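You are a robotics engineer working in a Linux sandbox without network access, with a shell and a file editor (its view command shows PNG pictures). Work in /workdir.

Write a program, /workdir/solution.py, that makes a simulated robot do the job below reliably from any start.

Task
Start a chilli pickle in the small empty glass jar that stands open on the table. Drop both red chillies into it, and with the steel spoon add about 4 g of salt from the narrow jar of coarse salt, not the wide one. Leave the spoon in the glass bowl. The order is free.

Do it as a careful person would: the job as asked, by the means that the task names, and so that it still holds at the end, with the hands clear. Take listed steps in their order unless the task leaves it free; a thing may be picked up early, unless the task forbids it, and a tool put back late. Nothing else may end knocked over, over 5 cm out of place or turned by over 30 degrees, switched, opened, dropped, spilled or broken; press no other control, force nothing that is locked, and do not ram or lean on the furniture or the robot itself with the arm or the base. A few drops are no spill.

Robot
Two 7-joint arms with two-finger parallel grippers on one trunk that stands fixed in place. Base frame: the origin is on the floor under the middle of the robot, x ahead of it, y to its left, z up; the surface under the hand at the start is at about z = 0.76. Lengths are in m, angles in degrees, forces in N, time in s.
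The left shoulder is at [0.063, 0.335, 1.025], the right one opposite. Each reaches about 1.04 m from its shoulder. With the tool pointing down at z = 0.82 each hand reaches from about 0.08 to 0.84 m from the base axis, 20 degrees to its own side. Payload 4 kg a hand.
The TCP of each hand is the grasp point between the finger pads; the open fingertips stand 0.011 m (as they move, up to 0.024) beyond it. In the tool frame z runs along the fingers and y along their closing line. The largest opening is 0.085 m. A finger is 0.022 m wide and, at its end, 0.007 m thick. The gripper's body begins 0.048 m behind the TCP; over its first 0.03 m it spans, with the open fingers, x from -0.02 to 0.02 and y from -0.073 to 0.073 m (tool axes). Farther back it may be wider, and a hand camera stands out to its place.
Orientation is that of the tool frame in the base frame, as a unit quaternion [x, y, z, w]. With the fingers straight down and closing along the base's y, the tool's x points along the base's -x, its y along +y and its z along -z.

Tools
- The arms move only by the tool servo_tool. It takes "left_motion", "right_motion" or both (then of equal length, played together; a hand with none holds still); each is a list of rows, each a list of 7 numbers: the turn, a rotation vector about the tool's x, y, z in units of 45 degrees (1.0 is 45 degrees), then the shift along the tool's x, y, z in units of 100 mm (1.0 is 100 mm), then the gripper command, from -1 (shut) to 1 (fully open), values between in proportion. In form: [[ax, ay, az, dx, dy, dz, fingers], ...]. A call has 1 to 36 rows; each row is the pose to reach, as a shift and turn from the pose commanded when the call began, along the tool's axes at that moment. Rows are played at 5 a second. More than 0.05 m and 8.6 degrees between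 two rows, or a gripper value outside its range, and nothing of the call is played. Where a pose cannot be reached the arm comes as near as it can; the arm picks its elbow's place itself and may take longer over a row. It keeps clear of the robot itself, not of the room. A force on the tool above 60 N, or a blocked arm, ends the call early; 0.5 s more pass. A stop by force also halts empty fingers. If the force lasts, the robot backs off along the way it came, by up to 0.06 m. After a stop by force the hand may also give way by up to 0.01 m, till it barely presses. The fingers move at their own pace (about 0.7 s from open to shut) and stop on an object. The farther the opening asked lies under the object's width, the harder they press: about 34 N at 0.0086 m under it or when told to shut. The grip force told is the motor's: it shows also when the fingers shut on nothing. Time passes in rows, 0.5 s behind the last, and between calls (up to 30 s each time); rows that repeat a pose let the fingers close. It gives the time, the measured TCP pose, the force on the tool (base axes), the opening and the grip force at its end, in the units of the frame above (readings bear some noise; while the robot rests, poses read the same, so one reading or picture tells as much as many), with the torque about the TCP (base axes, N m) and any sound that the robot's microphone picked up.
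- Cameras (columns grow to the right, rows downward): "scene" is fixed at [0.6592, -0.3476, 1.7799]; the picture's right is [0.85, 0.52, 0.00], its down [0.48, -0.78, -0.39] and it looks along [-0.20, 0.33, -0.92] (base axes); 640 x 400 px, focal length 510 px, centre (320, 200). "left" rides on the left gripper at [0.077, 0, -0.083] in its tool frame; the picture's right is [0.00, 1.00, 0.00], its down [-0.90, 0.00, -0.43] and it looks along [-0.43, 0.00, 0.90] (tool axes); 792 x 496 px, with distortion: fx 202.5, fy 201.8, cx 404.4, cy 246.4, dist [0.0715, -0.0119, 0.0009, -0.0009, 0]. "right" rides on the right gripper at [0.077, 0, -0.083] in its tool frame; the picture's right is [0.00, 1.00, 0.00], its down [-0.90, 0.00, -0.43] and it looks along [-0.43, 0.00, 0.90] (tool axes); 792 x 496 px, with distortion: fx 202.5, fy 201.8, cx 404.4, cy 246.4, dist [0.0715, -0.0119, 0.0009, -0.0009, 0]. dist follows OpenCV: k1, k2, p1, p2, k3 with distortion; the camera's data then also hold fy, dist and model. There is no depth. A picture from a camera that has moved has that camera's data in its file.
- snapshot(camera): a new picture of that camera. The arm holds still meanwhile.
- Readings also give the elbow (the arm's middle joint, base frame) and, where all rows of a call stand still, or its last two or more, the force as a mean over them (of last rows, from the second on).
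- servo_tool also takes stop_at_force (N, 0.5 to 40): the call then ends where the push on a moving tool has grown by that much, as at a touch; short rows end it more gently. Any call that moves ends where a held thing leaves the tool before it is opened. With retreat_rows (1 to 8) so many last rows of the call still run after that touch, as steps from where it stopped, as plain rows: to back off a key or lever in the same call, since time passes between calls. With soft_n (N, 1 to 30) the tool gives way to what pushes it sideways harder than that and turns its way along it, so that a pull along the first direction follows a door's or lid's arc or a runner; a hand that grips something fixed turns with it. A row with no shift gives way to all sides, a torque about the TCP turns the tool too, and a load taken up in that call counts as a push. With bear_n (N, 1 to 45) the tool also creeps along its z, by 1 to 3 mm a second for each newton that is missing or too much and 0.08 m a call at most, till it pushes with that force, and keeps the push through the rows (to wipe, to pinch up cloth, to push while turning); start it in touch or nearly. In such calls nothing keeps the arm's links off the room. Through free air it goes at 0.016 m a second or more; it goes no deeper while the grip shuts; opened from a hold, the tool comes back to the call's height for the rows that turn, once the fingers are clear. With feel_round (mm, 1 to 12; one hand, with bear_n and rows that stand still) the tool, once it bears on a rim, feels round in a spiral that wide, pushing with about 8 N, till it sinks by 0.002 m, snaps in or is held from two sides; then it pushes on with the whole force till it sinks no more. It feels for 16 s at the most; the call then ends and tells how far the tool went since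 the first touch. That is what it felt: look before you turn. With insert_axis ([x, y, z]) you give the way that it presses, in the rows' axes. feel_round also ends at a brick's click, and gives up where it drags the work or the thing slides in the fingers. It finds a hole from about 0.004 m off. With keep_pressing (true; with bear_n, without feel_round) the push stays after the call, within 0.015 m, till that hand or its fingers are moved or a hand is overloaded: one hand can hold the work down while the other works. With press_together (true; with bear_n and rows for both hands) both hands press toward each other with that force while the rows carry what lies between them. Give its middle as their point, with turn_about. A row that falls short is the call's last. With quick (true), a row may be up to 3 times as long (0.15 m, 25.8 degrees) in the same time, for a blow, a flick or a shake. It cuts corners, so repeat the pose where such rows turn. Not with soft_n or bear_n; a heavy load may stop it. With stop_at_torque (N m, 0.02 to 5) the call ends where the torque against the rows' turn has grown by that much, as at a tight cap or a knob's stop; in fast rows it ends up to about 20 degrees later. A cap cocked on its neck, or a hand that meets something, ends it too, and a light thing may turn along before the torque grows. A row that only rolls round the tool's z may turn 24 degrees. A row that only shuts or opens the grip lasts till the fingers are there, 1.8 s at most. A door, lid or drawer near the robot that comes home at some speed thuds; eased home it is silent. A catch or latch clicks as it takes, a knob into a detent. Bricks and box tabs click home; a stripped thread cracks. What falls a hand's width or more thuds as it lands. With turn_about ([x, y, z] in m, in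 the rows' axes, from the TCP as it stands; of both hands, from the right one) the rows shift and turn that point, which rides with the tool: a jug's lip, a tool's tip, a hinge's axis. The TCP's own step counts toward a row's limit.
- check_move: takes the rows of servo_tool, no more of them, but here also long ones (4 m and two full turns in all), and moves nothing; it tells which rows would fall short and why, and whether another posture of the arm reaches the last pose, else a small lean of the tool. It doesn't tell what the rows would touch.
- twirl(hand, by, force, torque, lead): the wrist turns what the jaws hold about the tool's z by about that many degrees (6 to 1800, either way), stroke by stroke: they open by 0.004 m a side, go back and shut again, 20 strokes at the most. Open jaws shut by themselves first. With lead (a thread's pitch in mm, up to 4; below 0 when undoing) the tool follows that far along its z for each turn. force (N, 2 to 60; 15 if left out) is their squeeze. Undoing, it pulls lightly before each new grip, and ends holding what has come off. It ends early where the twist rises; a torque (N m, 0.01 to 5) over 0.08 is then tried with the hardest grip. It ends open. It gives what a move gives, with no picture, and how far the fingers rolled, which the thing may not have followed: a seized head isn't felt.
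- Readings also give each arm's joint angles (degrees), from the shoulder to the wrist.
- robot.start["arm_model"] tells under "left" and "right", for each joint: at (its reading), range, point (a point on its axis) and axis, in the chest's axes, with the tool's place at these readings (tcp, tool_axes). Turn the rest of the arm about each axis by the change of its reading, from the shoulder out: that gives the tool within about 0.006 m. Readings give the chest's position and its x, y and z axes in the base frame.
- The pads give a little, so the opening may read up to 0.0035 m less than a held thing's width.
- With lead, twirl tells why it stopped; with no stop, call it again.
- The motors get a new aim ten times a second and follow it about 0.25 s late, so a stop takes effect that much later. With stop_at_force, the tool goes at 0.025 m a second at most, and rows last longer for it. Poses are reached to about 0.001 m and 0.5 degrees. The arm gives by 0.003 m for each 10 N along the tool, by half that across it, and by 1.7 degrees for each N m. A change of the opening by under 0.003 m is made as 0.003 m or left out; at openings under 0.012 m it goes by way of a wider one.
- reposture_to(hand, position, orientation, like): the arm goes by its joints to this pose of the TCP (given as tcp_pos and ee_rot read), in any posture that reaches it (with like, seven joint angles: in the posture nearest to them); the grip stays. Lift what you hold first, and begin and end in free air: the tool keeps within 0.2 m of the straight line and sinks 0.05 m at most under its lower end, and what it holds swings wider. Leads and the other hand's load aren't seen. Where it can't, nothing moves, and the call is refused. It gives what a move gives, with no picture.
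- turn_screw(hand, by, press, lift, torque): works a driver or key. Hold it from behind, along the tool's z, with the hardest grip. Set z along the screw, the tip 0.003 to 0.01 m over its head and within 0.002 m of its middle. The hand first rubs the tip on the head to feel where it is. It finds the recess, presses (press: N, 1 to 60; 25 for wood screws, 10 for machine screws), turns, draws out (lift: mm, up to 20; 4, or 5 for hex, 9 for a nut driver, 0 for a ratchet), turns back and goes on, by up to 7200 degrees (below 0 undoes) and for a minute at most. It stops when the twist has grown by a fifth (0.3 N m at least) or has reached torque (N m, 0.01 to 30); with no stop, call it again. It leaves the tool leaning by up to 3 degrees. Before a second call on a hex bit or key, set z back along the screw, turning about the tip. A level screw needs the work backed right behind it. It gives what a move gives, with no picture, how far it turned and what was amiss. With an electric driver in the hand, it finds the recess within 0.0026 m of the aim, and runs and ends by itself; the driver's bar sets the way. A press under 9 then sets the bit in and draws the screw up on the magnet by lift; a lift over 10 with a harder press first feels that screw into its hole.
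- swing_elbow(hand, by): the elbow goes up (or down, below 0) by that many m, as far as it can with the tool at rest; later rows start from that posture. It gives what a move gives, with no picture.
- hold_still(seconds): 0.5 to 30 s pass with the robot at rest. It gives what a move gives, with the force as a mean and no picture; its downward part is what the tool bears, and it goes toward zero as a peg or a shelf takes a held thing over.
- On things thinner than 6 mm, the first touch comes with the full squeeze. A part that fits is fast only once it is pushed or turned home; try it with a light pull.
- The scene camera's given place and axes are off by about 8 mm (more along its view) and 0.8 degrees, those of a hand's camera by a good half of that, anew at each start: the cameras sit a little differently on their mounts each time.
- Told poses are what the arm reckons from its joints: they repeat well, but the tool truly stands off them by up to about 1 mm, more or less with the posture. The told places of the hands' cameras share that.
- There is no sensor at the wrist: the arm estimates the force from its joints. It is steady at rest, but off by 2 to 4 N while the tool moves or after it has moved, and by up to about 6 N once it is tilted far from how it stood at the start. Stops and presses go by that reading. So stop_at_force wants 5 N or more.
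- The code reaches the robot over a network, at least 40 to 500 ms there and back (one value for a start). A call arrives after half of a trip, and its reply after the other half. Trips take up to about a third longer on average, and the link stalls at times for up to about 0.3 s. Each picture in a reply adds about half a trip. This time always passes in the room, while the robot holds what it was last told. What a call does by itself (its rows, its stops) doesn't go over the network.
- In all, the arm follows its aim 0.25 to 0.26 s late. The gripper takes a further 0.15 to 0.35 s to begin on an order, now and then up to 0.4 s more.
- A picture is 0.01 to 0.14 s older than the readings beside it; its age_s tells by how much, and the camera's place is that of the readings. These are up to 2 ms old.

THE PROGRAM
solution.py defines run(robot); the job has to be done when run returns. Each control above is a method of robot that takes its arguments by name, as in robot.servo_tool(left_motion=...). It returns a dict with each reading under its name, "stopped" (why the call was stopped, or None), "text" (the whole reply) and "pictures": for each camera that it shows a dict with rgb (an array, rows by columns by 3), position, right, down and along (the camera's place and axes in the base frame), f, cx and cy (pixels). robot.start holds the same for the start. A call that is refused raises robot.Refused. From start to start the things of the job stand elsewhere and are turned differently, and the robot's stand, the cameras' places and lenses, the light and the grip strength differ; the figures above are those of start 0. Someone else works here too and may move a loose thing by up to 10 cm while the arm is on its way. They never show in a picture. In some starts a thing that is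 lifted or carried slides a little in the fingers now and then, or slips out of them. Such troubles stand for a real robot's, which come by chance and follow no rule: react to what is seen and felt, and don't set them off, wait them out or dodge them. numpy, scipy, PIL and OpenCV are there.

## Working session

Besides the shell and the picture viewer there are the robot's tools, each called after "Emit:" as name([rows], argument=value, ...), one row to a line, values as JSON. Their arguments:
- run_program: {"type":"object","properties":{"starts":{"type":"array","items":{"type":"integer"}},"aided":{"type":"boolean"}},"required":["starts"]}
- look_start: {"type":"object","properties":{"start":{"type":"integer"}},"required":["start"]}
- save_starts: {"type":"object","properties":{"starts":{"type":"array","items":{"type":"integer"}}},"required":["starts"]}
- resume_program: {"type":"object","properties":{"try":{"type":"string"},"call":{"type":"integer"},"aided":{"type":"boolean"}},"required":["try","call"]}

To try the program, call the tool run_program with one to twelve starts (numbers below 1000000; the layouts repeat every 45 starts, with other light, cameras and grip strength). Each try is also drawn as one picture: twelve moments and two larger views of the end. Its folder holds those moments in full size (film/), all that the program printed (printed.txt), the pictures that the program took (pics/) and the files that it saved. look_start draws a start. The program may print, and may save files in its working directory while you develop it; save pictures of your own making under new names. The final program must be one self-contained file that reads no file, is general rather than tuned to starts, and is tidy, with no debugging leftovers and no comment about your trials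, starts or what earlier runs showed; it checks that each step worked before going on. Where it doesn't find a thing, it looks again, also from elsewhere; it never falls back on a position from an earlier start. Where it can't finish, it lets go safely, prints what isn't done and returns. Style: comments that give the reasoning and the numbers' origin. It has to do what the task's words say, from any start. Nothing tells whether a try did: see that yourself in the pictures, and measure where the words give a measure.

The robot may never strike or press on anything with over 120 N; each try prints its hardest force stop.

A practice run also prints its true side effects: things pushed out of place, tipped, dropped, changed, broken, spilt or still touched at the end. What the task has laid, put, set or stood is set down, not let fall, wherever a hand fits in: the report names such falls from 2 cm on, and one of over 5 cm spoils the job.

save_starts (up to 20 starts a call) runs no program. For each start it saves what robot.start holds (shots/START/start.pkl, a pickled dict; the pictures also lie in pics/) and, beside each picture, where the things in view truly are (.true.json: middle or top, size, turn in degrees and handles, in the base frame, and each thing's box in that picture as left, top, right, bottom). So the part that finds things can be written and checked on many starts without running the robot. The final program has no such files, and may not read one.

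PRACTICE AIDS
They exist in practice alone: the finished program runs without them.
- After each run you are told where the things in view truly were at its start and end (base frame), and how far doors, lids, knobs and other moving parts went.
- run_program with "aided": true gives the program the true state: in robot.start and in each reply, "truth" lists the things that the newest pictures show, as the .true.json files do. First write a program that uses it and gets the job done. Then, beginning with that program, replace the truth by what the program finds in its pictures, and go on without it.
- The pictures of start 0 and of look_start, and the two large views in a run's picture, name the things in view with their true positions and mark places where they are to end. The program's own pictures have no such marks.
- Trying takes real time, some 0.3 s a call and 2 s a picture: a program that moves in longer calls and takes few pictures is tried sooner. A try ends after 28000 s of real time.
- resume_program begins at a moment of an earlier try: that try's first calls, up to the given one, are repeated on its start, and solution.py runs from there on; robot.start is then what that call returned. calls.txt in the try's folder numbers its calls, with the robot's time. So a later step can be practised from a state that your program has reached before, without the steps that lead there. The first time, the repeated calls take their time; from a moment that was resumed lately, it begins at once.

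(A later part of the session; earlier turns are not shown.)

View /workdir/view/a.png

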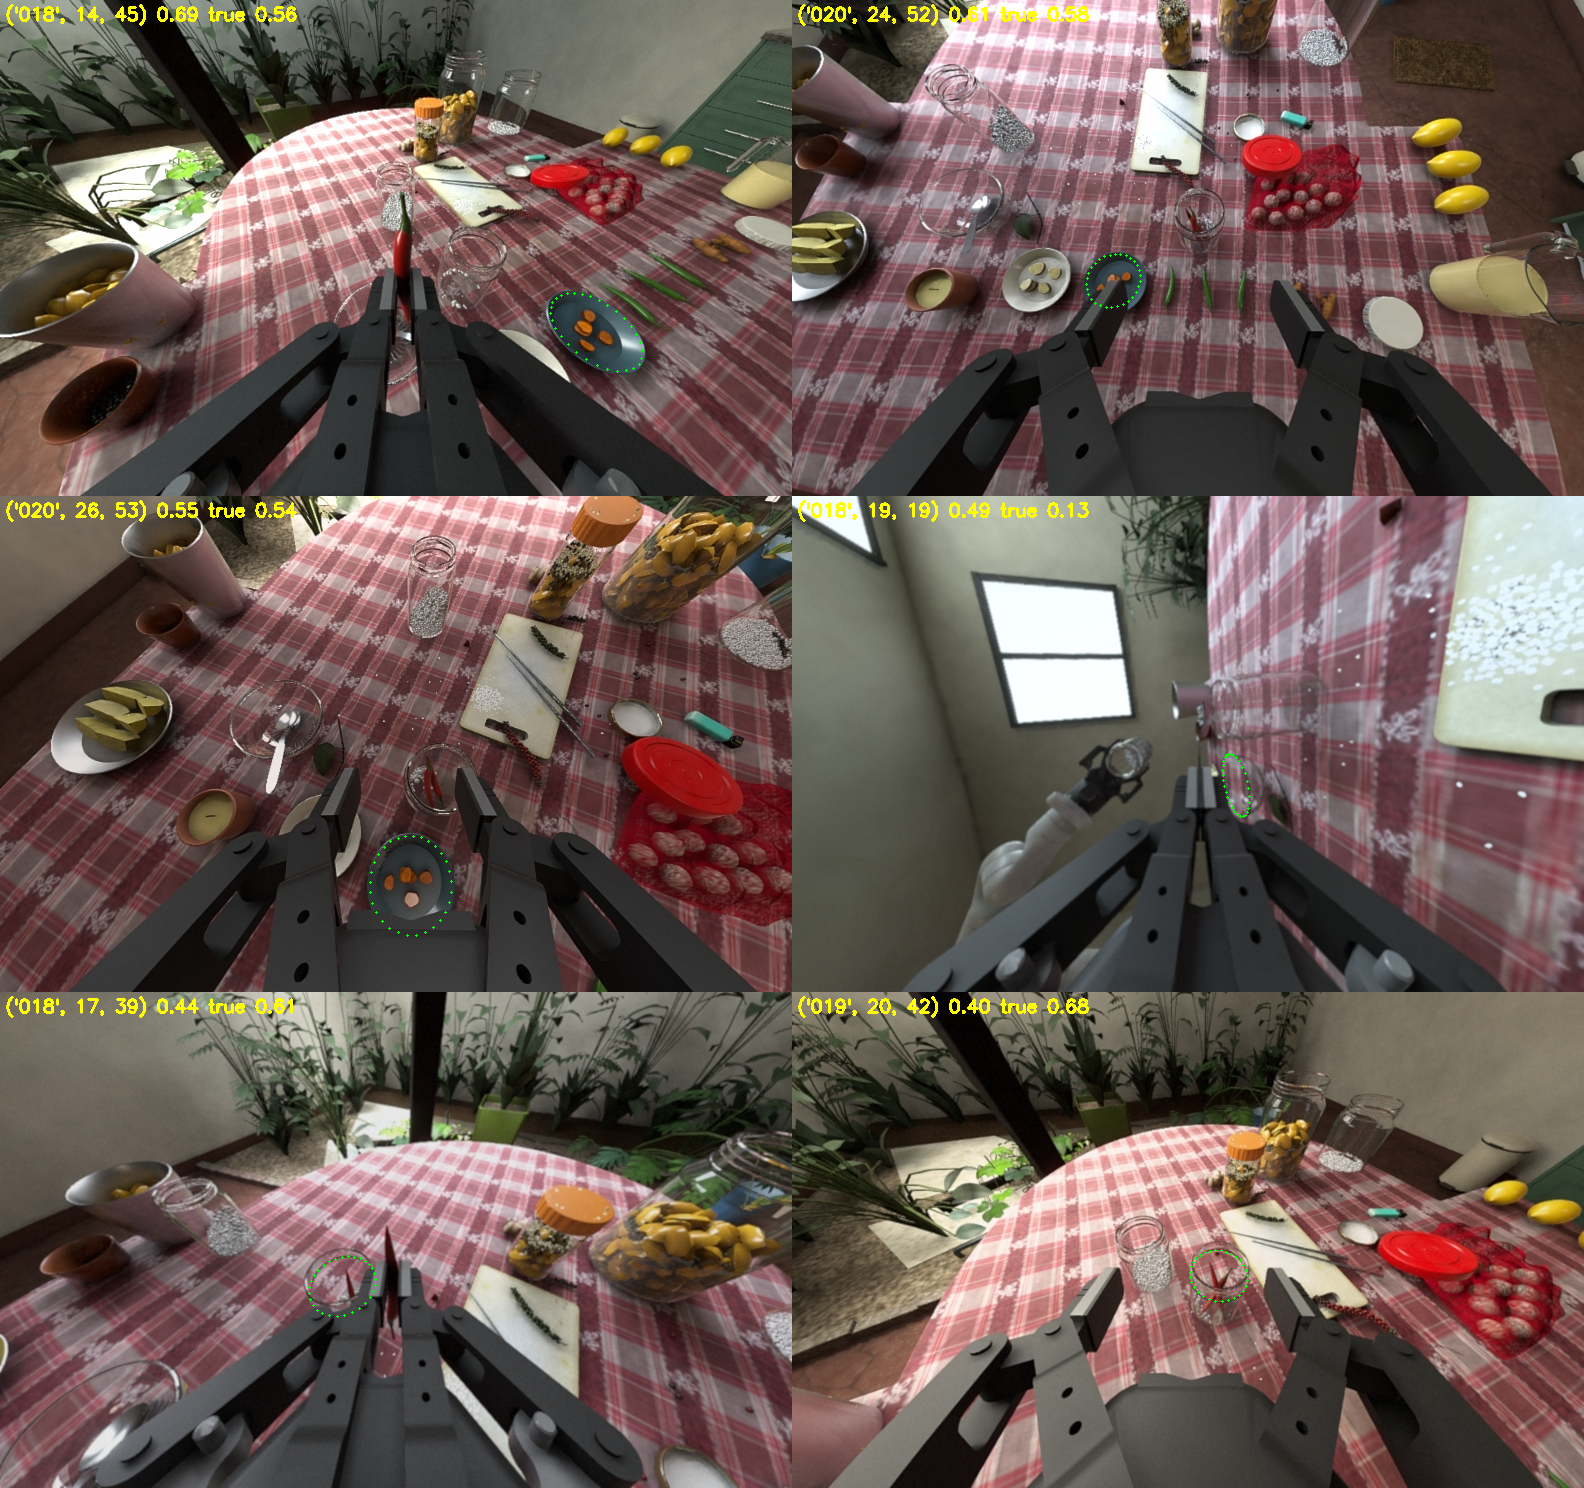

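```bash
cd /workdir && wc -l src/*.py && cat src/10_geometry.py src/20_camera.py
```

```text
    96 src/10_geometry.py
   179 src/20_camera.py
   354 src/30_arms.py
   110 src/40_seeing.py
   110 src/45_spoon.py
    58 src/47_jar.py
    67 src/48_salt.py
   236 src/60_job.py
   496 src/70_salt.py
   259 src/80_chillies.py
    16 src/90_run.py
  1981 total
import itertools

import cv2
import numpy as np
from scipy import ndimage
from scipy.optimize import least_squares, minimize
from scipy.spatial.transform import Rotation

UP = np.array([0.0, 0.0, 1.0])
HANDS = ("left", "right")
OTHER = {"left": "right", "right": "left"}
TABLE = 0.76


def unit(v):
    v = np.asarray(v, float)
    return v / np.linalg.norm(v)


def heading(azimuth, dip=0.0):
    """Unit vector at that azimuth, dip degrees below the level."""
    a, d = np.radians(azimuth), np.radians(dip)
    return np.array([np.cos(a) * np.cos(d), np.sin(a) * np.cos(d), -np.sin(d)])


def azimuth_of(v):
    return float(np.degrees(np.arctan2(v[1], v[0])))


def dip_of(v):
    return float(np.degrees(np.arcsin(np.clip(-unit(v)[2], -1, 1))))


def wrap(degrees):
    return (degrees + 180.0) % 360.0 - 180.0


def turn(axis, degrees):
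    return Rotation.from_rotvec(unit(axis) * np.radians(degrees)).as_matrix()


def axes(z, x):
    """Rotation whose third column is z and whose first is as near to x as can be."""
    z = unit(z)
    x = unit(np.asarray(x, float) - z * np.dot(x, z))
    return np.column_stack([x, np.cross(z, x), z])


def pose(position=(0, 0, 0), rotation=np.eye(3)):
    T = np.eye(4)
    T[:3, :3], T[:3, 3] = rotation, position
    return T


def inverse(T):
    return pose(-T[:3, :3].T @ T[:3, 3], T[:3, :3].T)


def carry(T, points):
    return np.asarray(points, float) @ T[:3, :3].T + T[:3, 3]


def shifted(T, by):
    return pose(T[:3, 3] + by, T[:3, :3])


def swung(T, point, axis, degrees):
    """T turned about the line through point."""
    R = turn(axis, degrees)
    return pose(point + R @ (T[:3, 3] - point), R @ T[:3, :3])


def gap(A, B):
    """Distance (m) and angle (degrees) between two poses."""
    cos = (np.trace(A[:3, :3].T @ B[:3, :3]) - 1) / 2
    return np.linalg.norm(A[:3, 3] - B[:3, 3]), np.degrees(np.arccos(np.clip(cos, -1, 1)))


def line(A, B, step=0.04, swing=7.5):
    """Poses from A (left out) to B, no more than step and swing apart."""
    distance, angle = gap(A, B)
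    n = max(1, int(np.ceil(max(distance / step, angle / swing))))
    spin = Rotation.from_matrix(A[:3, :3].T @ B[:3, :3]).as_rotvec()
    return [pose(A[:3, 3] + (B[:3, 3] - A[:3, 3]) * k / n,
                 A[:3, :3] @ Rotation.from_rotvec(spin * k / n).as_matrix()) for k in range(1, n + 1)]


def route(poses, step=0.04, swing=7.5):
    return [T for A, B in zip(poses, poses[1:]) for T in line(A, B, step, swing)]


def circle(centre, radius, normal=UP, n=72):
    R = axes(normal, [0.36, 0.8, 0.48])
    t = np.arange(n) * 2 * np.pi / n
    return np.asarray(centre) + radius * (np.outer(np.cos(t), R[:, 0]) + np.outer(np.sin(t), R[:, 1]))


# ---------------------------------------------------------------- cameras

class Picture:
    """One picture with its camera. mount (shift and rotation vector, camera axes) is the
    correction to the told place; all pictures of a camera share the same array."""

    def __init__(self, data, mount, name, tool, opening):
        self.name, self.mount, self.tool, self.opening = name, mount, tool, opening
        self.rgb = np.ascontiguousarray(data["rgb"])
        told = np.column_stack([data["right"], data["down"], data["along"]])
        self.told = pose(data["position"], Rotation.from_matrix(told).as_matrix())
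        self.focal = np.array([data["f"], data.get("fy", data["f"])])
        self.centre = np.array([data["cx"], data["cy"]]) - 0.5
        self.dist = np.array(data.get("dist", np.zeros(5)), float)
        self.cover = []         # balls (x, y, z, radius) round what the hand holds, where that is in the way

    def place(self, mount=None):
        m = self.mount if mount is None else mount
        return self.told @ pose(m[:3], Rotation.from_rotvec(m[3:]).as_matrix())

    @property
    def eye(self):
        return self.place()[:3, 3]

    def project(self, points):
        c = carry(inverse(self.place()), points)
        x, y = np.moveaxis(c[..., :2] / np.maximum(c[..., 2:], 1e-4), -1, 0)
        r = np.minimum(x * x + y * y, 6.0)      # beyond the corners the polynomial folds back
        k1, k2, p1, p2 = self.dist[:4]
        g = 1 + k1 * r + k2 * r * r
        return np.stack([x * g + 2 * p1 * x * y + p2 * (r + 2 * x * x),
                         y * g + 2 * p2 * x * y + p1 * (r + 2 * y * y)], -1) * self.focal + self.centre

    def bearings(self, pixels):
        """Lines of sight in the camera's own axes."""
        seen = ((np.asarray(pixels, float) - self.centre) / self.focal).reshape(-1, 1, 2)
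        flat = cv2.undistortPointsIter(seen, np.eye(3), self.dist, None, None, (1, 20, 0))[:, 0]
        return np.column_stack([flat, np.ones(len(flat))])

    def on_level(self, pixels, z):
        T = self.place()
        rays = self.bearings(pixels) @ T[:3, :3].T
        return T[:3, 3] + rays * ((z - T[2, 3]) / rays[:, 2])[:, None]

    def sample(self, image, points):
        pixels = self.project(points).astype(np.float32)
        count = pixels.size // 2
        flat = np.resize(pixels, (-(-count // 512), 512, 2))        # remap takes no very long rows
        values = cv2.remap(image, flat, None, cv2.INTER_LINEAR).reshape((-1,) + image.shape[2:])
        return values[:count].reshape(pixels.shape[:-1] + image.shape[2:])

    def free(self):
        """1 where the picture shows the room and not the camera's own gripper. The outline is that
        of a finger and its link (y and z in mm, on the tool's upper face), drawn 3 mm too large."""
        mask = np.ones(self.rgb.shape[:2], np.uint8)
        half = 500 * self.opening
        tip = 25 - 13 * (half / 42.5) ** 3          # the fingers draw back as they open
        side = np.array([[0, -44], [0.75 * half - 3, -42], [0.75 * half - 3, tip - 19], [half - 4, tip], [half + 9, tip],
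                         [half + 15, tip - 13], [half + 16, tip - 39], [half + 31, tip - 42], [half + 37, tip - 47],
                         [64 + half / 3, -62], [64 + half / 3, -75], [0, -75]])
        shapes = [carry(self.tool, np.column_stack([np.full(len(side), 11), side * [sign, 1]]) / 1000) for sign in (-1, 1)]
        shapes += [circle(centre, radius, centre - self.eye, 16) for *centre, radius in self.cover
                   if (centre - self.eye) @ self.told[:3, 2] > radius]
        for shape in shapes:
            cv2.fillPoly(mask, [np.int32(self.project(shape))], 0)
        return mask

    def shows(self, points):
        return self.sample(self.free().astype(np.float32), points) > 0.99

    def grain(self, points):
        """Size of a pixel at these points, on a level surface (mean of both directions)."""
        rays = np.asarray(points) - self.eye
        distance = np.linalg.norm(rays, axis=-1)
        return distance / self.focal[0] / np.sqrt(np.maximum(-rays[..., 2] / distance, 0.05))


class Grid:
    """Level raster in the base frame: rows run along x, columns along y."""

    def __init__(self, low, high, step):
        self.low, self.step = np.array(low[:2], float), step
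        self.shape = tuple(int(round((b - a) / step)) + 1 for a, b in zip(low[:2], high[:2]))

    @classmethod
    def around(cls, centre, reach, step):
        return cls(np.array(centre[:2]) - reach, np.array(centre[:2]) + reach, step)

    def points(self, z):
        cells = np.moveaxis(np.indices(self.shape), 0, -1)
        return self.at(cells, z)

    def at(self, cells, z):
        xy = self.low + np.asarray(cells, float) * self.step
        return np.concatenate([xy, np.full(xy.shape[:-1] + (1,), z)], -1)

    def cell(self, points):
        return (np.asarray(points)[..., :2] - self.low) / self.step


def blur(image, sigma):
    return cv2.GaussianBlur(image, (0, 0), sigma)


def peak(score):
    """Place of the highest value, to a fraction of a cell."""
    i, j = np.unravel_index(np.argmax(score), score.shape)
    place = np.array([i, j], float)
    if 0 < i < score.shape[0] - 1 and 0 < j < score.shape[1] - 1:
        for k, (a, b, c) in enumerate((score[i - 1:i + 2, j], score[i, j - 1:j + 2])):
            place[k] += 0.5 * (a - c) / min(a - 2 * b + c, -1e-9)
    return place, float(score[i, j])


def cloth_matches(a, b, reach):
    """Spots of the tablecloth seen in both pictures, as lines of sight in each. reach (cells)
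    stays under half of the pattern's 4 cm repeat."""
    grid = Grid((0.15, -0.7), (1.25, 0.7), 0.002)
    points = grid.points(TABLE)
    grains = [p.grain(points) for p in (a, b)]
    usable = a.shows(points) & b.shows(points) & (np.maximum(*grains) < 0.0045)
    half = 13
    usable = cv2.erode(usable.astype(np.uint8), np.ones((2 * half + 7,) * 2, np.uint8), borderValue=0)
    usable[:half + reach + 1] = usable[-half - reach - 1:] = 0
    usable[:, :half + reach + 1] = usable[:, -half - reach - 1:] = 0
    if not usable.any():
        return None
    flat = [blur(p.sample(np.log(p.rgb[..., 1].astype(np.float32) + 12), points), 0.9) for p in (a, b)]
    flat = [f - blur(f, 6) for f in flat]
    corners = cv2.goodFeaturesToTrack(flat[0], 150, 0.02, 12, mask=usable, blockSize=13)
    found = []
    for j, i in [] if corners is None else corners[:, 0].astype(int):
        w = half + reach
        score = cv2.matchTemplate(flat[1][i - w:i + w + 1, j - w:j + w + 1],
                                  flat[0][i - half:i + half + 1, j - half:j + half + 1], cv2.TM_CCOEFF_NORMED)
        place, best = peak(score)
        if best > 0.75 and np.abs(place - reach).max() < reach - 0.5:
            found.append([i, j, i + place[0] - reach, j + place[1] - reach, np.hypot(grains[0][i, j], grains[1][i, j])])
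    if len(found) < 8:
        return None
    found = np.array(found)
    return (a, b, a.bearings(a.project(grid.at(found[:, :2], TABLE))),
            b.bearings(b.project(grid.at(found[:, 2:4], TABLE))), found[:, 4])


def calibrate(pictures, mounts):
    """Finds how each camera sits on its mount: with the right mounts, a spot of the cloth lies
    at the same place in all pictures. The priors are the told errors of the cameras. Returns the
    number of spots that agree."""
    names = sorted({p.name for p in pictures})
    spread = np.tile([0.003, 0.003, 0.006, 0.006, 0.006, 0.006], len(names))

    def misfit(x, pairs):
        trial = dict(zip(names, (x * spread).reshape(-1, 6)))
        parts = [x]
        for a, b, seen_a, seen_b, size in pairs:
            spots = []
            for p, seen in ((a, seen_a), (b, seen_b)):
                T = p.place(trial[p.name])
                rays = seen @ T[:3, :3].T
                spots.append(T[:2, 3] + rays[:, :2] * ((TABLE - T[2, 3]) / rays[:, 2:]))
            error = (spots[0] - spots[1]) / (0.3 * size[:, None] + 0.0003)
            parts.append((error / (1 + np.sum(error ** 2, 1, keepdims=True) / 4) ** 0.35).ravel())
        return np.concatenate(parts)

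    x = np.concatenate([mounts[n] for n in names]) / spread
    agreeing = 0
    for reach in (10, 4):
        pairs = [m for a, b in itertools.combinations(pictures, 2) for m in [cloth_matches(a, b, reach)] if m]
        if not pairs:
            break
        fit = least_squares(misfit, x, args=(pairs,), max_nfev=25)
        x = fit.x
        for n, m in zip(names, (x * spread).reshape(-1, 6)):
            mounts[n][:] = m
        agreeing = int(np.sum(np.hypot(*fit.fun[len(x):].reshape(-1, 2).T) < 1.2))
    return agreeing
```

```bash
cd /workdir && cat src/30_arms.py
```

```text
# ---------------------------------------------------------------- the arms and what is in their way

class Arm:
    """Kinematics of one arm from the told model. Every method works on a batch of postures."""

    def __init__(self, start, hand):
        model, chest = start["arm_model"][hand], np.array(start["chest position"])
        self.zero, self.limits = np.radians(model["at"]), np.radians(model["range"])
        self.points = np.array(model["point"]) + chest
        self.axes = np.array([unit(a) for a in model["axis"]])
        self.shoulder = self.points[1]
        self.tool = pose(np.array(model["tcp"]) + chest,
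                         Rotation.from_matrix(np.array(model["tool_axes"]).T).as_matrix())
        self.twists = np.zeros((7, 4, 4))
        for twist, axis, point in zip(self.twists, self.axes, self.points):
            twist[:3, :3] = np.cross(axis, np.eye(3)).T
            twist[:3, 3] = -np.cross(axis, point)

    def forward(self, q):
        """Tool pose, and a point and the direction of each joint axis."""
        t = (q - self.zero)[..., None, None]
        links = np.eye(4) + np.sin(t) * self.twists + (1 - np.cos(t)) * (self.twists @ self.twists)
        for i in range(1, 7):
            links[..., i, :, :] = links[..., i - 1, :, :] @ links[..., i, :, :]
        R = links[..., :3, :3]
        return (links[..., 6, :, :] @ self.tool, (R @ self.points[..., None])[..., 0] + links[..., :3, 3],
                (R @ self.axes[..., None])[..., 0])

    def approach(self, q, goal, rounds, frozen=()):
        """Least joint motion toward the goals, which is also how the robot follows its rows.
        Returns the postures and how far they fall short (m; a radian counts as 0.3 m)."""
        for k in range(rounds + 1):
            T, points, directions = self.forward(q)
            spin = Rotation.from_matrix(goal[:, :3, :3] @ T[:, :3, :3].transpose(0, 2, 1)).as_rotvec()
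            error = np.hstack([goal[:, :3, 3] - T[:, :3, 3], 0.3 * spin])
            if k == rounds:
                return q, np.linalg.norm(error, axis=1)
            J = np.concatenate([np.cross(directions, T[:, None, :3, 3] - points), 0.3 * directions], 2)
            J[:, list(frozen)] = 0
            step = (J @ np.linalg.solve(J.transpose(0, 2, 1) @ J + 1e-4 * np.eye(6), error[..., None]))[..., 0]
            step *= np.minimum(1, 0.4 / (np.abs(step).max(1, keepdims=True) + 1e-9))
            q = np.clip(q + step, *self.limits.T)

    def follow(self, q, paths):
        """Postures and shortfalls along paths of tool poses; short paths wait at their end."""
        postures, shortfalls = [], []
        for k in range(max(map(len, paths))):
            q, short = self.approach(q, np.array([p[min(k, len(p) - 1)] for p in paths]), 3)
            postures.append(q)
            shortfalls.append(short)
        return np.stack(postures, 1), np.stack(shortfalls, 1)

    def upright(self, goals):
        """For each goal the two postures with the elbow on top: wrist bent one way or the other."""
        goals = np.repeat(np.array(goals), 2, 0)
        upper, fore, hand = 0.421, 0.314, 0.31          # link lengths, from the told model
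        wrist = goals[:, :3, 3] - hand * goals[:, :3, 2] - self.shoulder
        span = np.clip(np.linalg.norm(wrist, axis=1), 0.25, 0.73)
        q = np.zeros((len(goals), 7))
        q[:, 0] = -np.arctan2(wrist[:, 1], wrist[:, 0])
        q[:, 1] = (np.arctan2(np.hypot(wrist[:, 0], wrist[:, 1]), wrist[:, 2])
                   - np.arccos((upper ** 2 + span ** 2 - fore ** 2) / (2 * upper * span)))
        q[:, 3] = np.arccos((span ** 2 - upper ** 2 - fore ** 2) / (2 * upper * fore))
        # The three wrist joints are Euler angles about their axes as they stand at zero.
        T, _, directions = self.forward(q)
        z, y = directions[:, 4], directions[:, 5]
        y = y - z * np.sum(y * z, 1, keepdims=True)
        B = np.stack([np.cross(y, z), y, z], 2)
        rest = B.transpose(0, 2, 1) @ goals[:, :3, :3] @ T[:, :3, :3].transpose(0, 2, 1) @ B
        side = np.tile([1.0, -1.0], len(goals) // 2)
        q[:, 4] = np.arctan2(side * rest[:, 1, 2], side * rest[:, 0, 2])
        q[:, 5] = side * np.arccos(np.clip(rest[:, 2, 2], -1, 1))
        q[:, 6] = np.arctan2(side * rest[:, 2, 1], -side * rest[:, 2, 0]) * np.sign(np.sum(z * directions[:, 6], 1))
        return self.approach(np.clip(q, *self.limits.T), goals, 6)[0]

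    def strain(self, q):
        """Cost of a posture: joints near their ends, the arm nearly stretched, the elbow swung aside."""
        room = np.degrees(np.minimum(q - self.limits[:, 0], self.limits[:, 1] - q))
        stretched = np.maximum(0, 30 - np.degrees(q[..., 3])) / 20
        return np.sum((np.maximum(0, 14 - room) / 8) ** 2, -1) + stretched ** 2 + (q[..., 2] / 1.3) ** 2

    def balls(self, q, opening, load):
        """The arm, the hand and its load as balls (x, y, z, radius). The hand's are measured from
        side views: fingers, knuckles, body, the camera, the boxes beside and behind it."""
        half = opening / 2
        hand = [(0, s * y, z, r) for s in (-1, 1) for y, z, r in
                ((half + 0.004, 0.005, 0.011), (half + 0.012, -0.02, 0.014), (0.03 + 0.55 * half, -0.055, 0.02))]
        hand += [(0, 0, -0.078, 0.028), (0, 0, -0.125, 0.039), (0, 0, -0.18, 0.038), (0, 0, -0.24, 0.041),
                 (0.082, 0, -0.097, 0.026), (-0.04, 0, -0.098, 0.022),
                 (0.065, 0.025, -0.152, 0.027), (0.065, -0.025, -0.152, 0.027)]
        hand = np.array(hand + list(load))
        T, points, _ = self.forward(q)
        centres = hand[:, :3] @ np.swapaxes(T[..., :3, :3], -1, -2) + T[..., None, :3, 3]
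        shoulder, elbow, wrist = (points[..., i:i + 1, :] for i in (1, 3, 5))
        share = np.array([[0.25], [0.5], [0.75], [1.0]])
        centres = np.concatenate([centres, elbow + share * (wrist - elbow), shoulder + share * (elbow - shoulder)], -2)
        radii = np.concatenate([hand[:, 3], [0.05, 0.05, 0.05, 0.056, 0.055, 0.055, 0.055, 0.062]])
        return np.concatenate([centres, np.broadcast_to(radii[:, None], centres.shape[:-1] + (1,))], -1)


class Room:
    """What stands on the table: a height map of everything that hides the cloth, and the glass
    things, which hide nothing, as upright cylinders (x, y, radius, top)."""
    UNSEEN = TABLE + 0.125      # where the cloth was not seen, something as tall as the jars may stand

    def __init__(self):
        self.grid = Grid((0.1, -0.8), (1.3, 0.8), 0.005)
        self.heights = np.full(self.grid.shape, self.UNSEEN)
        self.cloth = self.heights == TABLE          # where bare cloth was seen
        self.glass = {}

    def survey(self, pictures):
        """Where two pictures show the same piece of cloth, both lines of sight to it are free.
        The map holds the highest point that no such line passes through."""
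        fine = Grid((0.1, -0.8), (1.3, 0.8), 0.0025)
        points = fine.points(TABLE)
        flats, usable = [], []
        for p in pictures:
            flat = blur(p.sample(np.log(p.rgb[..., 1].astype(np.float32) + 12), points), 1.3)
            flats.append(flat - blur(flat, 5))
            usable.append(p.shows(points) & (p.grain(points) < 0.006))
        cloth = np.zeros((len(pictures),) + fine.shape, np.float32)
        for a, b in itertools.combinations(range(len(pictures)), 2):
            alike = 2 * blur(flats[a] * flats[b], 3) / (blur(flats[a] ** 2 + flats[b] ** 2, 3) + 0.0004)
            same = cv2.morphologyEx(np.uint8((alike > 0.75) & usable[a] & usable[b]), cv2.MORPH_OPEN, np.ones((7, 7)))
            cloth[[a, b]] += same
        levels = np.arange(TABLE + 0.01, self.UNSEEN, 0.01)
        solid = np.ones((len(levels),) + self.grid.shape, bool)
        for layer, z in zip(solid, levels):
            for p, seen in zip(pictures, cloth):
                cells = fine.cell(p.eye + (self.grid.points(z) - p.eye) * (p.eye[2] - TABLE) / (p.eye[2] - z))
                layer &= cv2.remap(seen, np.float32(cells[..., 1]), np.float32(cells[..., 0]), cv2.INTER_NEAREST) == 0
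        # What floats was only hidden: a thing stands on the table, and overhangs its foot by 15 mm at most.
        solid = ndimage.binary_opening(solid, np.ones((1, 3, 3)))
        standing = solid & ndimage.maximum_filter(np.logical_and.accumulate(solid), (1, 7, 7))
        self.heights = np.max(np.where(standing, levels[:, None, None] + 0.005, TABLE), 0)
        self.cloth = self.heights == TABLE

    def clear(self, centre, radius):
        self.heights[np.linalg.norm(self.grid.points(0)[..., :2] - centre[:2], axis=-1) < radius] = TABLE

    def open_up(self, centre, radius):
        """Round a small thing on open cloth, what counts as unseen is the air beyond the table's edge."""
        parts = ndimage.label(self.heights > TABLE)[0]
        unseen = np.isin(parts, parts[self.heights > self.UNSEEN - 0.005])
        self.heights[unseen & (np.linalg.norm(self.grid.points(0)[..., :2] - centre[:2], axis=-1) < radius)] = TABLE

    def height(self, points):
        cells = np.rint(self.grid.cell(points)).astype(int)
        return self.heights[tuple(np.clip(cells[..., k], 0, self.grid.shape[k] - 1) for k in (0, 1))]

    def crowding(self, balls, margin, skip=()):
        """How deep (m) the balls, grown by margin, reach into things, at the worst."""
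        centres, radii = balls[..., :3], balls[..., 3] + margin
        worst = np.zeros(radii.shape)
        low = centres[..., 2] - radii < self.UNSEEN
        c, r = centres[low], radii[low]
        deep = np.zeros(len(r))
        underside = np.vstack([-UP, circle(-0.55 * UP, 0.83, n=8)])
        for direction in underside:
            points = c + r[:, None] * direction
            top = self.height(points)
            deep = np.maximum(deep, np.where(top > TABLE, top, TABLE - margin - 0.006) - points[:, 2])
        deep = np.minimum(deep, 0.012)          # the map is coarse and errs on the tall side
        for name, (x, y, radius, top) in self.glass.items():
            if name not in skip:
                outside = np.hypot(c[:, 0] - x, c[:, 1] - y) - radius
                above = c[:, 2] - top
                away = np.where(np.maximum(outside, above) > 0,
                                np.hypot(np.maximum(outside, 0), np.maximum(above, 0)), np.maximum(outside, above))
                deep = np.maximum(deep, r - away)
        worst[low] = deep
        return worst


class GiveUp(Exception):
    """A step cannot be done; the text says why."""


class Hands:
    """The robot: its readings, its pictures, and moves that are checked against the model first."""

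    def __init__(self, robot):
        self.robot, self.now = robot, robot.start
        self.arms = {h: Arm(robot.start, h) for h in HANDS}
        self.aim = {h: self.tool(h) for h in HANDS}
        self.grip = {h: 1.0 for h in HANDS}
        self.load = {h: [] for h in HANDS}
        self.mounts = {name: np.zeros(6) for name in HANDS}
        self.room = Room()
        self.stop = None            # why the last move was stopped

    def tool(self, hand):
        return pose(self.now[hand + "_tcp_pos"], Rotation.from_quat(self.now[hand + "_ee_rot"]).as_matrix())

    def joints(self, hand):
        return np.radians(self.now[hand + "_joint angles"])

    def opening(self, hand):
        return self.now[hand + "_gripper_width"]

    def picture(self, camera, reply=None):
        reply = reply or self.robot.snapshot(camera=camera)
        return Picture(reply["pictures"][camera], self.mounts[camera], camera, self.tool(camera), self.opening(camera))

    def play(self, hand, path, opening=None, **options):
        """Runs the tool through these poses. Returns whether it got to the last one."""
        if opening is not None:
            self.grip[hand] = float(np.clip(opening / 0.0425 - 1, -1, 1))
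        for first in range(0, len(path), 36):
            part = path[first:first + 36]
            steps = [inverse(self.aim[hand]) @ T for T in part]
            rows = [[*map(float, Rotation.from_matrix(S[:3, :3]).as_rotvec() / (np.pi / 4)),
                     *map(float, S[:3, 3] / 0.1), self.grip[hand]] for S in steps]
            self.now = self.robot.servo_tool(**{hand + "_motion": rows}, **options)
            self.stop = self.now["stopped"]
            if "blocked" in (self.stop or ""):      # the arm swings back to where it was stopped
                self.now = self.robot.hold_still(seconds=1.0)
            distance, angle = gap(part[-1], self.tool(hand))
            while not self.stop and (distance > 0.003 or angle > 1.5):      # near full stretch the arm settles slowly
                DEBUG('   LATE', hand, round(distance, 4), round(angle, 1), self.now['time_s'])
                self.now, before = self.robot.hold_still(seconds=0.5), distance + 0.002 * angle
                distance, angle = gap(part[-1], self.tool(hand))
                if distance + 0.002 * angle > before - 0.0005:
                    break
            # Rows count from the commanded pose, which becomes the measured one after a stop.
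            self.aim[hand] = part[-1] if not self.stop and distance < 0.003 and angle < 1.5 else self.tool(hand)
            if self.stop or distance > 0.008 or angle > 3:
                return False
        return True

    def move(self, hand, *poses, step=0.04, swing=7.5, **options):
        return self.play(hand, route([self.aim[hand], *poses], step, swing), **options)

    def fingers(self, hand, opening):
        """A row that only works the fingers lasts till they are there."""
        self.play(hand, [self.aim[hand]], opening)
        return self.opening(hand)

    def clearance(self, hand, balls, skip=()):
        """For each way, how near (m) the hand and the forearm come to the rest of the robot."""
        other = OTHER[hand]
        # The arms' own posts and the mast between them, as seen in the scene picture.
        fixed = [(x, y, z, 0.05) for x, y in ((0.06, 0.33), (0.06, -0.33), (-0.02, 0)) for z in (0.8, 0.88, 0.96)]
        fixed = np.array(fixed + [(-0.02, 0, z, 0.04) for z in np.arange(1.04, 1.6, 0.08)])
        if other not in skip:
            fixed = np.vstack([fixed, self.arms[other].balls(self.joints(other), self.opening(other), self.load[other])])
        flat = balls[..., :-4, :].reshape(-1, 4)
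        apart = np.sqrt(np.maximum(np.sum(flat[:, :3] ** 2, 1)[:, None] + np.sum(fixed[:, :3] ** 2, 1)
                                   - 2 * flat[:, :3] @ fixed[:, :3].T, 0)) - flat[:, 3:] - fixed[:, 3]
        return apart.min(1).reshape(len(balls), -1).min(1)

    def costs(self, hand, postures, shortfalls, opening, skip):
        """One number for each way through these postures; over 100 it must not be taken."""
        arm = self.arms[hand]
        balls = arm.balls(postures, opening, self.load[hand])
        apart = self.clearance(hand, balls, skip)
        deep = self.room.crowding(balls, 0.012, skip).max(1)
        jerk = np.degrees(np.abs(np.diff(postures, axis=1, prepend=postures[:, :1]))).max((1, 2))
        return (arm.strain(postures).max(1) + arm.strain(postures[:, -1]) + 1000 * (shortfalls.max(1) > 0.003)
                + np.sum((deep / 0.003) ** 2, 1) + 200 * (deep.max(1) > 0.0121)
                + (np.maximum(0, 0.02 - apart) / 0.003) ** 2 + (np.maximum(0, jerk - 18) / 10) ** 2)

    def rank(self, hand, options, opening=None, skip=()):
        """options are (penalty, key poses). Tries each from the elbow-up postures at its first pose;
        returns (cost, index, posture) of those that can be done, best first."""
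        arm = self.arms[hand]
        starts = arm.upright([keys[0] for _, keys in options])
        paths = [[keys[0]] + route(keys, 0.04, 12) for _, keys in options for _ in range(2)]
        cost = self.costs(hand, *arm.follow(starts, paths), opening or self.opening(hand), skip)
        total = cost + np.repeat([penalty for penalty, _ in options], 2)
        return [(total[k], k // 2, starts[k]) for k in np.argsort(total) if cost[k] < 100]

    def reach(self, hand, options, opening=None, skip=(), steady=False, step=0.045, swing=8.0):
        """Brings the tool to the first pose of the best option and returns that option's index.
        Ways there are straight or by the joints, and arched more or less; steady allows only
        straight ones, which keep a load level."""
        arm, here, q = self.arms[hand], self.aim[hand], self.joints(hand)
        width = opening or self.opening(hand)
        ranked = self.rank(hand, options, opening, skip)
        if not ranked:
            raise GiveUp("the %s hand has no clear way to the place" % hand)
        ways = []
        for _, index, goal in ranked[:10]:
            first = options[index][1][0]
            shapes = [line(here, first, 0.02, 4)]
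            if not steady:
                shapes.append(list(arm.forward(np.linspace(q, goal, 40)[1:-1])[0]) + [first])
            for shape, arch in itertools.product(shapes, (0, 0.06, 0.13)):
                rise = arch * np.minimum(1, 5 * np.minimum(s := np.linspace(0, 1, len(shape) + 1)[1:], 1 - s))
                ways.append((index, thin([here] + [shifted(T, UP * z) for T, z in zip(shape, rise)], step, swing)))
        postures, shortfalls = arm.follow(np.tile(q, (len(ways), 1)), [way for _, way in ways])
        cost = self.costs(hand, postures, shortfalls, width, skip)
        # With the elbow raised on arrival, what comes after depends only on which way the wrist is bent.
        after = {(index, goal[5] > 0): total for total, index, goal in ranked}
        total = cost + 1000 * (cost >= 100) + [after.get((index, end[5] > 0), 1000) + 0.03 * len(way)
                                              for (index, way), end in zip(ways, postures[:, -1])]
        index, way = ways[int(np.argmin(total))]
        if total.min() < (1000 if steady else ranked[0][0] + 12):
            if not self.play(hand, way, opening):
                raise GiveUp("the %s hand did not get through" % hand)
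            self.raise_elbow(hand)
            if steady or self.can(hand, options[index][1], skip):
                return index
        elif steady:
            raise GiveUp("the %s hand has no level way to the place" % hand)
        self.change_posture(hand, options[ranked[0][1]][1][0], ranked[0][2], opening)
        return ranked[0][1]

    def can(self, hand, keys, skip=()):
        """Whether the tool can go through these poses from the present posture."""
        way = self.arms[hand].follow(self.joints(hand)[None], [route([self.aim[hand], *keys], 0.04, 12)])
        return self.costs(hand, *way, self.opening(hand), skip)[0] < 100

    def raise_elbow(self, hand):
        """Following the tool lets the elbow drift aside, and the more so the further it has drifted."""
        arm = self.arms[hand]
        elbows = arm.forward(np.vstack([arm.upright([self.aim[hand]])[0], self.joints(hand)]))[1][:, 3]
        if elbows[0, 2] - elbows[1, 2] > 0.015:
            self.now = self.robot.swing_elbow(hand=hand, by=float(elbows[0, 2] - elbows[1, 2]))
            DEBUG('   elbow', hand, (elbows[0] - elbows[1]).round(3), np.degrees(self.joints(hand)).round(), gap(self.aim[hand], self.tool(hand)), self.now['time_s'])

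    def change_posture(self, hand, target, goal, opening):
        """Goes by the joints, high above everything, where following the tool ends in a bad posture."""
        arm = self.arms[hand]
        raised, high = (shifted(T, UP * max(0, 1.05 - T[2, 3])) for T in (self.aim[hand], target))
        first, like = arm.follow(np.array([self.joints(hand), goal]), [line(self.aim[hand], raised), line(target, high)])[0][:, -1]
        way = np.vstack([np.linspace(self.joints(hand), first, 5), np.linspace(first, like, 25)])
        if self.clearance(hand, arm.balls(way[None], self.opening(hand), self.load[hand]))[0] < 0:
            raise GiveUp("the %s arm has no room to change its posture" % hand)
        if raised[2, 3] > self.aim[hand][2, 3] + 0.01:
            self.move(hand, raised)
        try:
            self.now = self.robot.reposture_to(
                hand=hand, position=high[:3, 3].tolist(), like=np.degrees(like).tolist(),
                orientation=Rotation.from_matrix(high[:3, :3]).as_quat().tolist())
        except self.robot.Refused as refusal:
            raise GiveUp("the %s arm cannot change its posture (%s)" % (hand, refusal))
        self.aim[hand] = self.tool(hand)
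        if not self.move(hand, target, opening=opening):
            raise GiveUp("the %s hand did not get through" % hand)


def thin(poses, step, swing):
    """As few rows as step and swing allow along these poses (the first is left out)."""
    fine = route(poses, step / 4, swing / 4)
    rows, last = [], poses[0]
    for T, following in zip(fine, fine[1:]):
        distance, angle = gap(last, following)
        if distance > step or angle > swing:
            rows.append(last := T)
    return rows + [poses[-1]]
```

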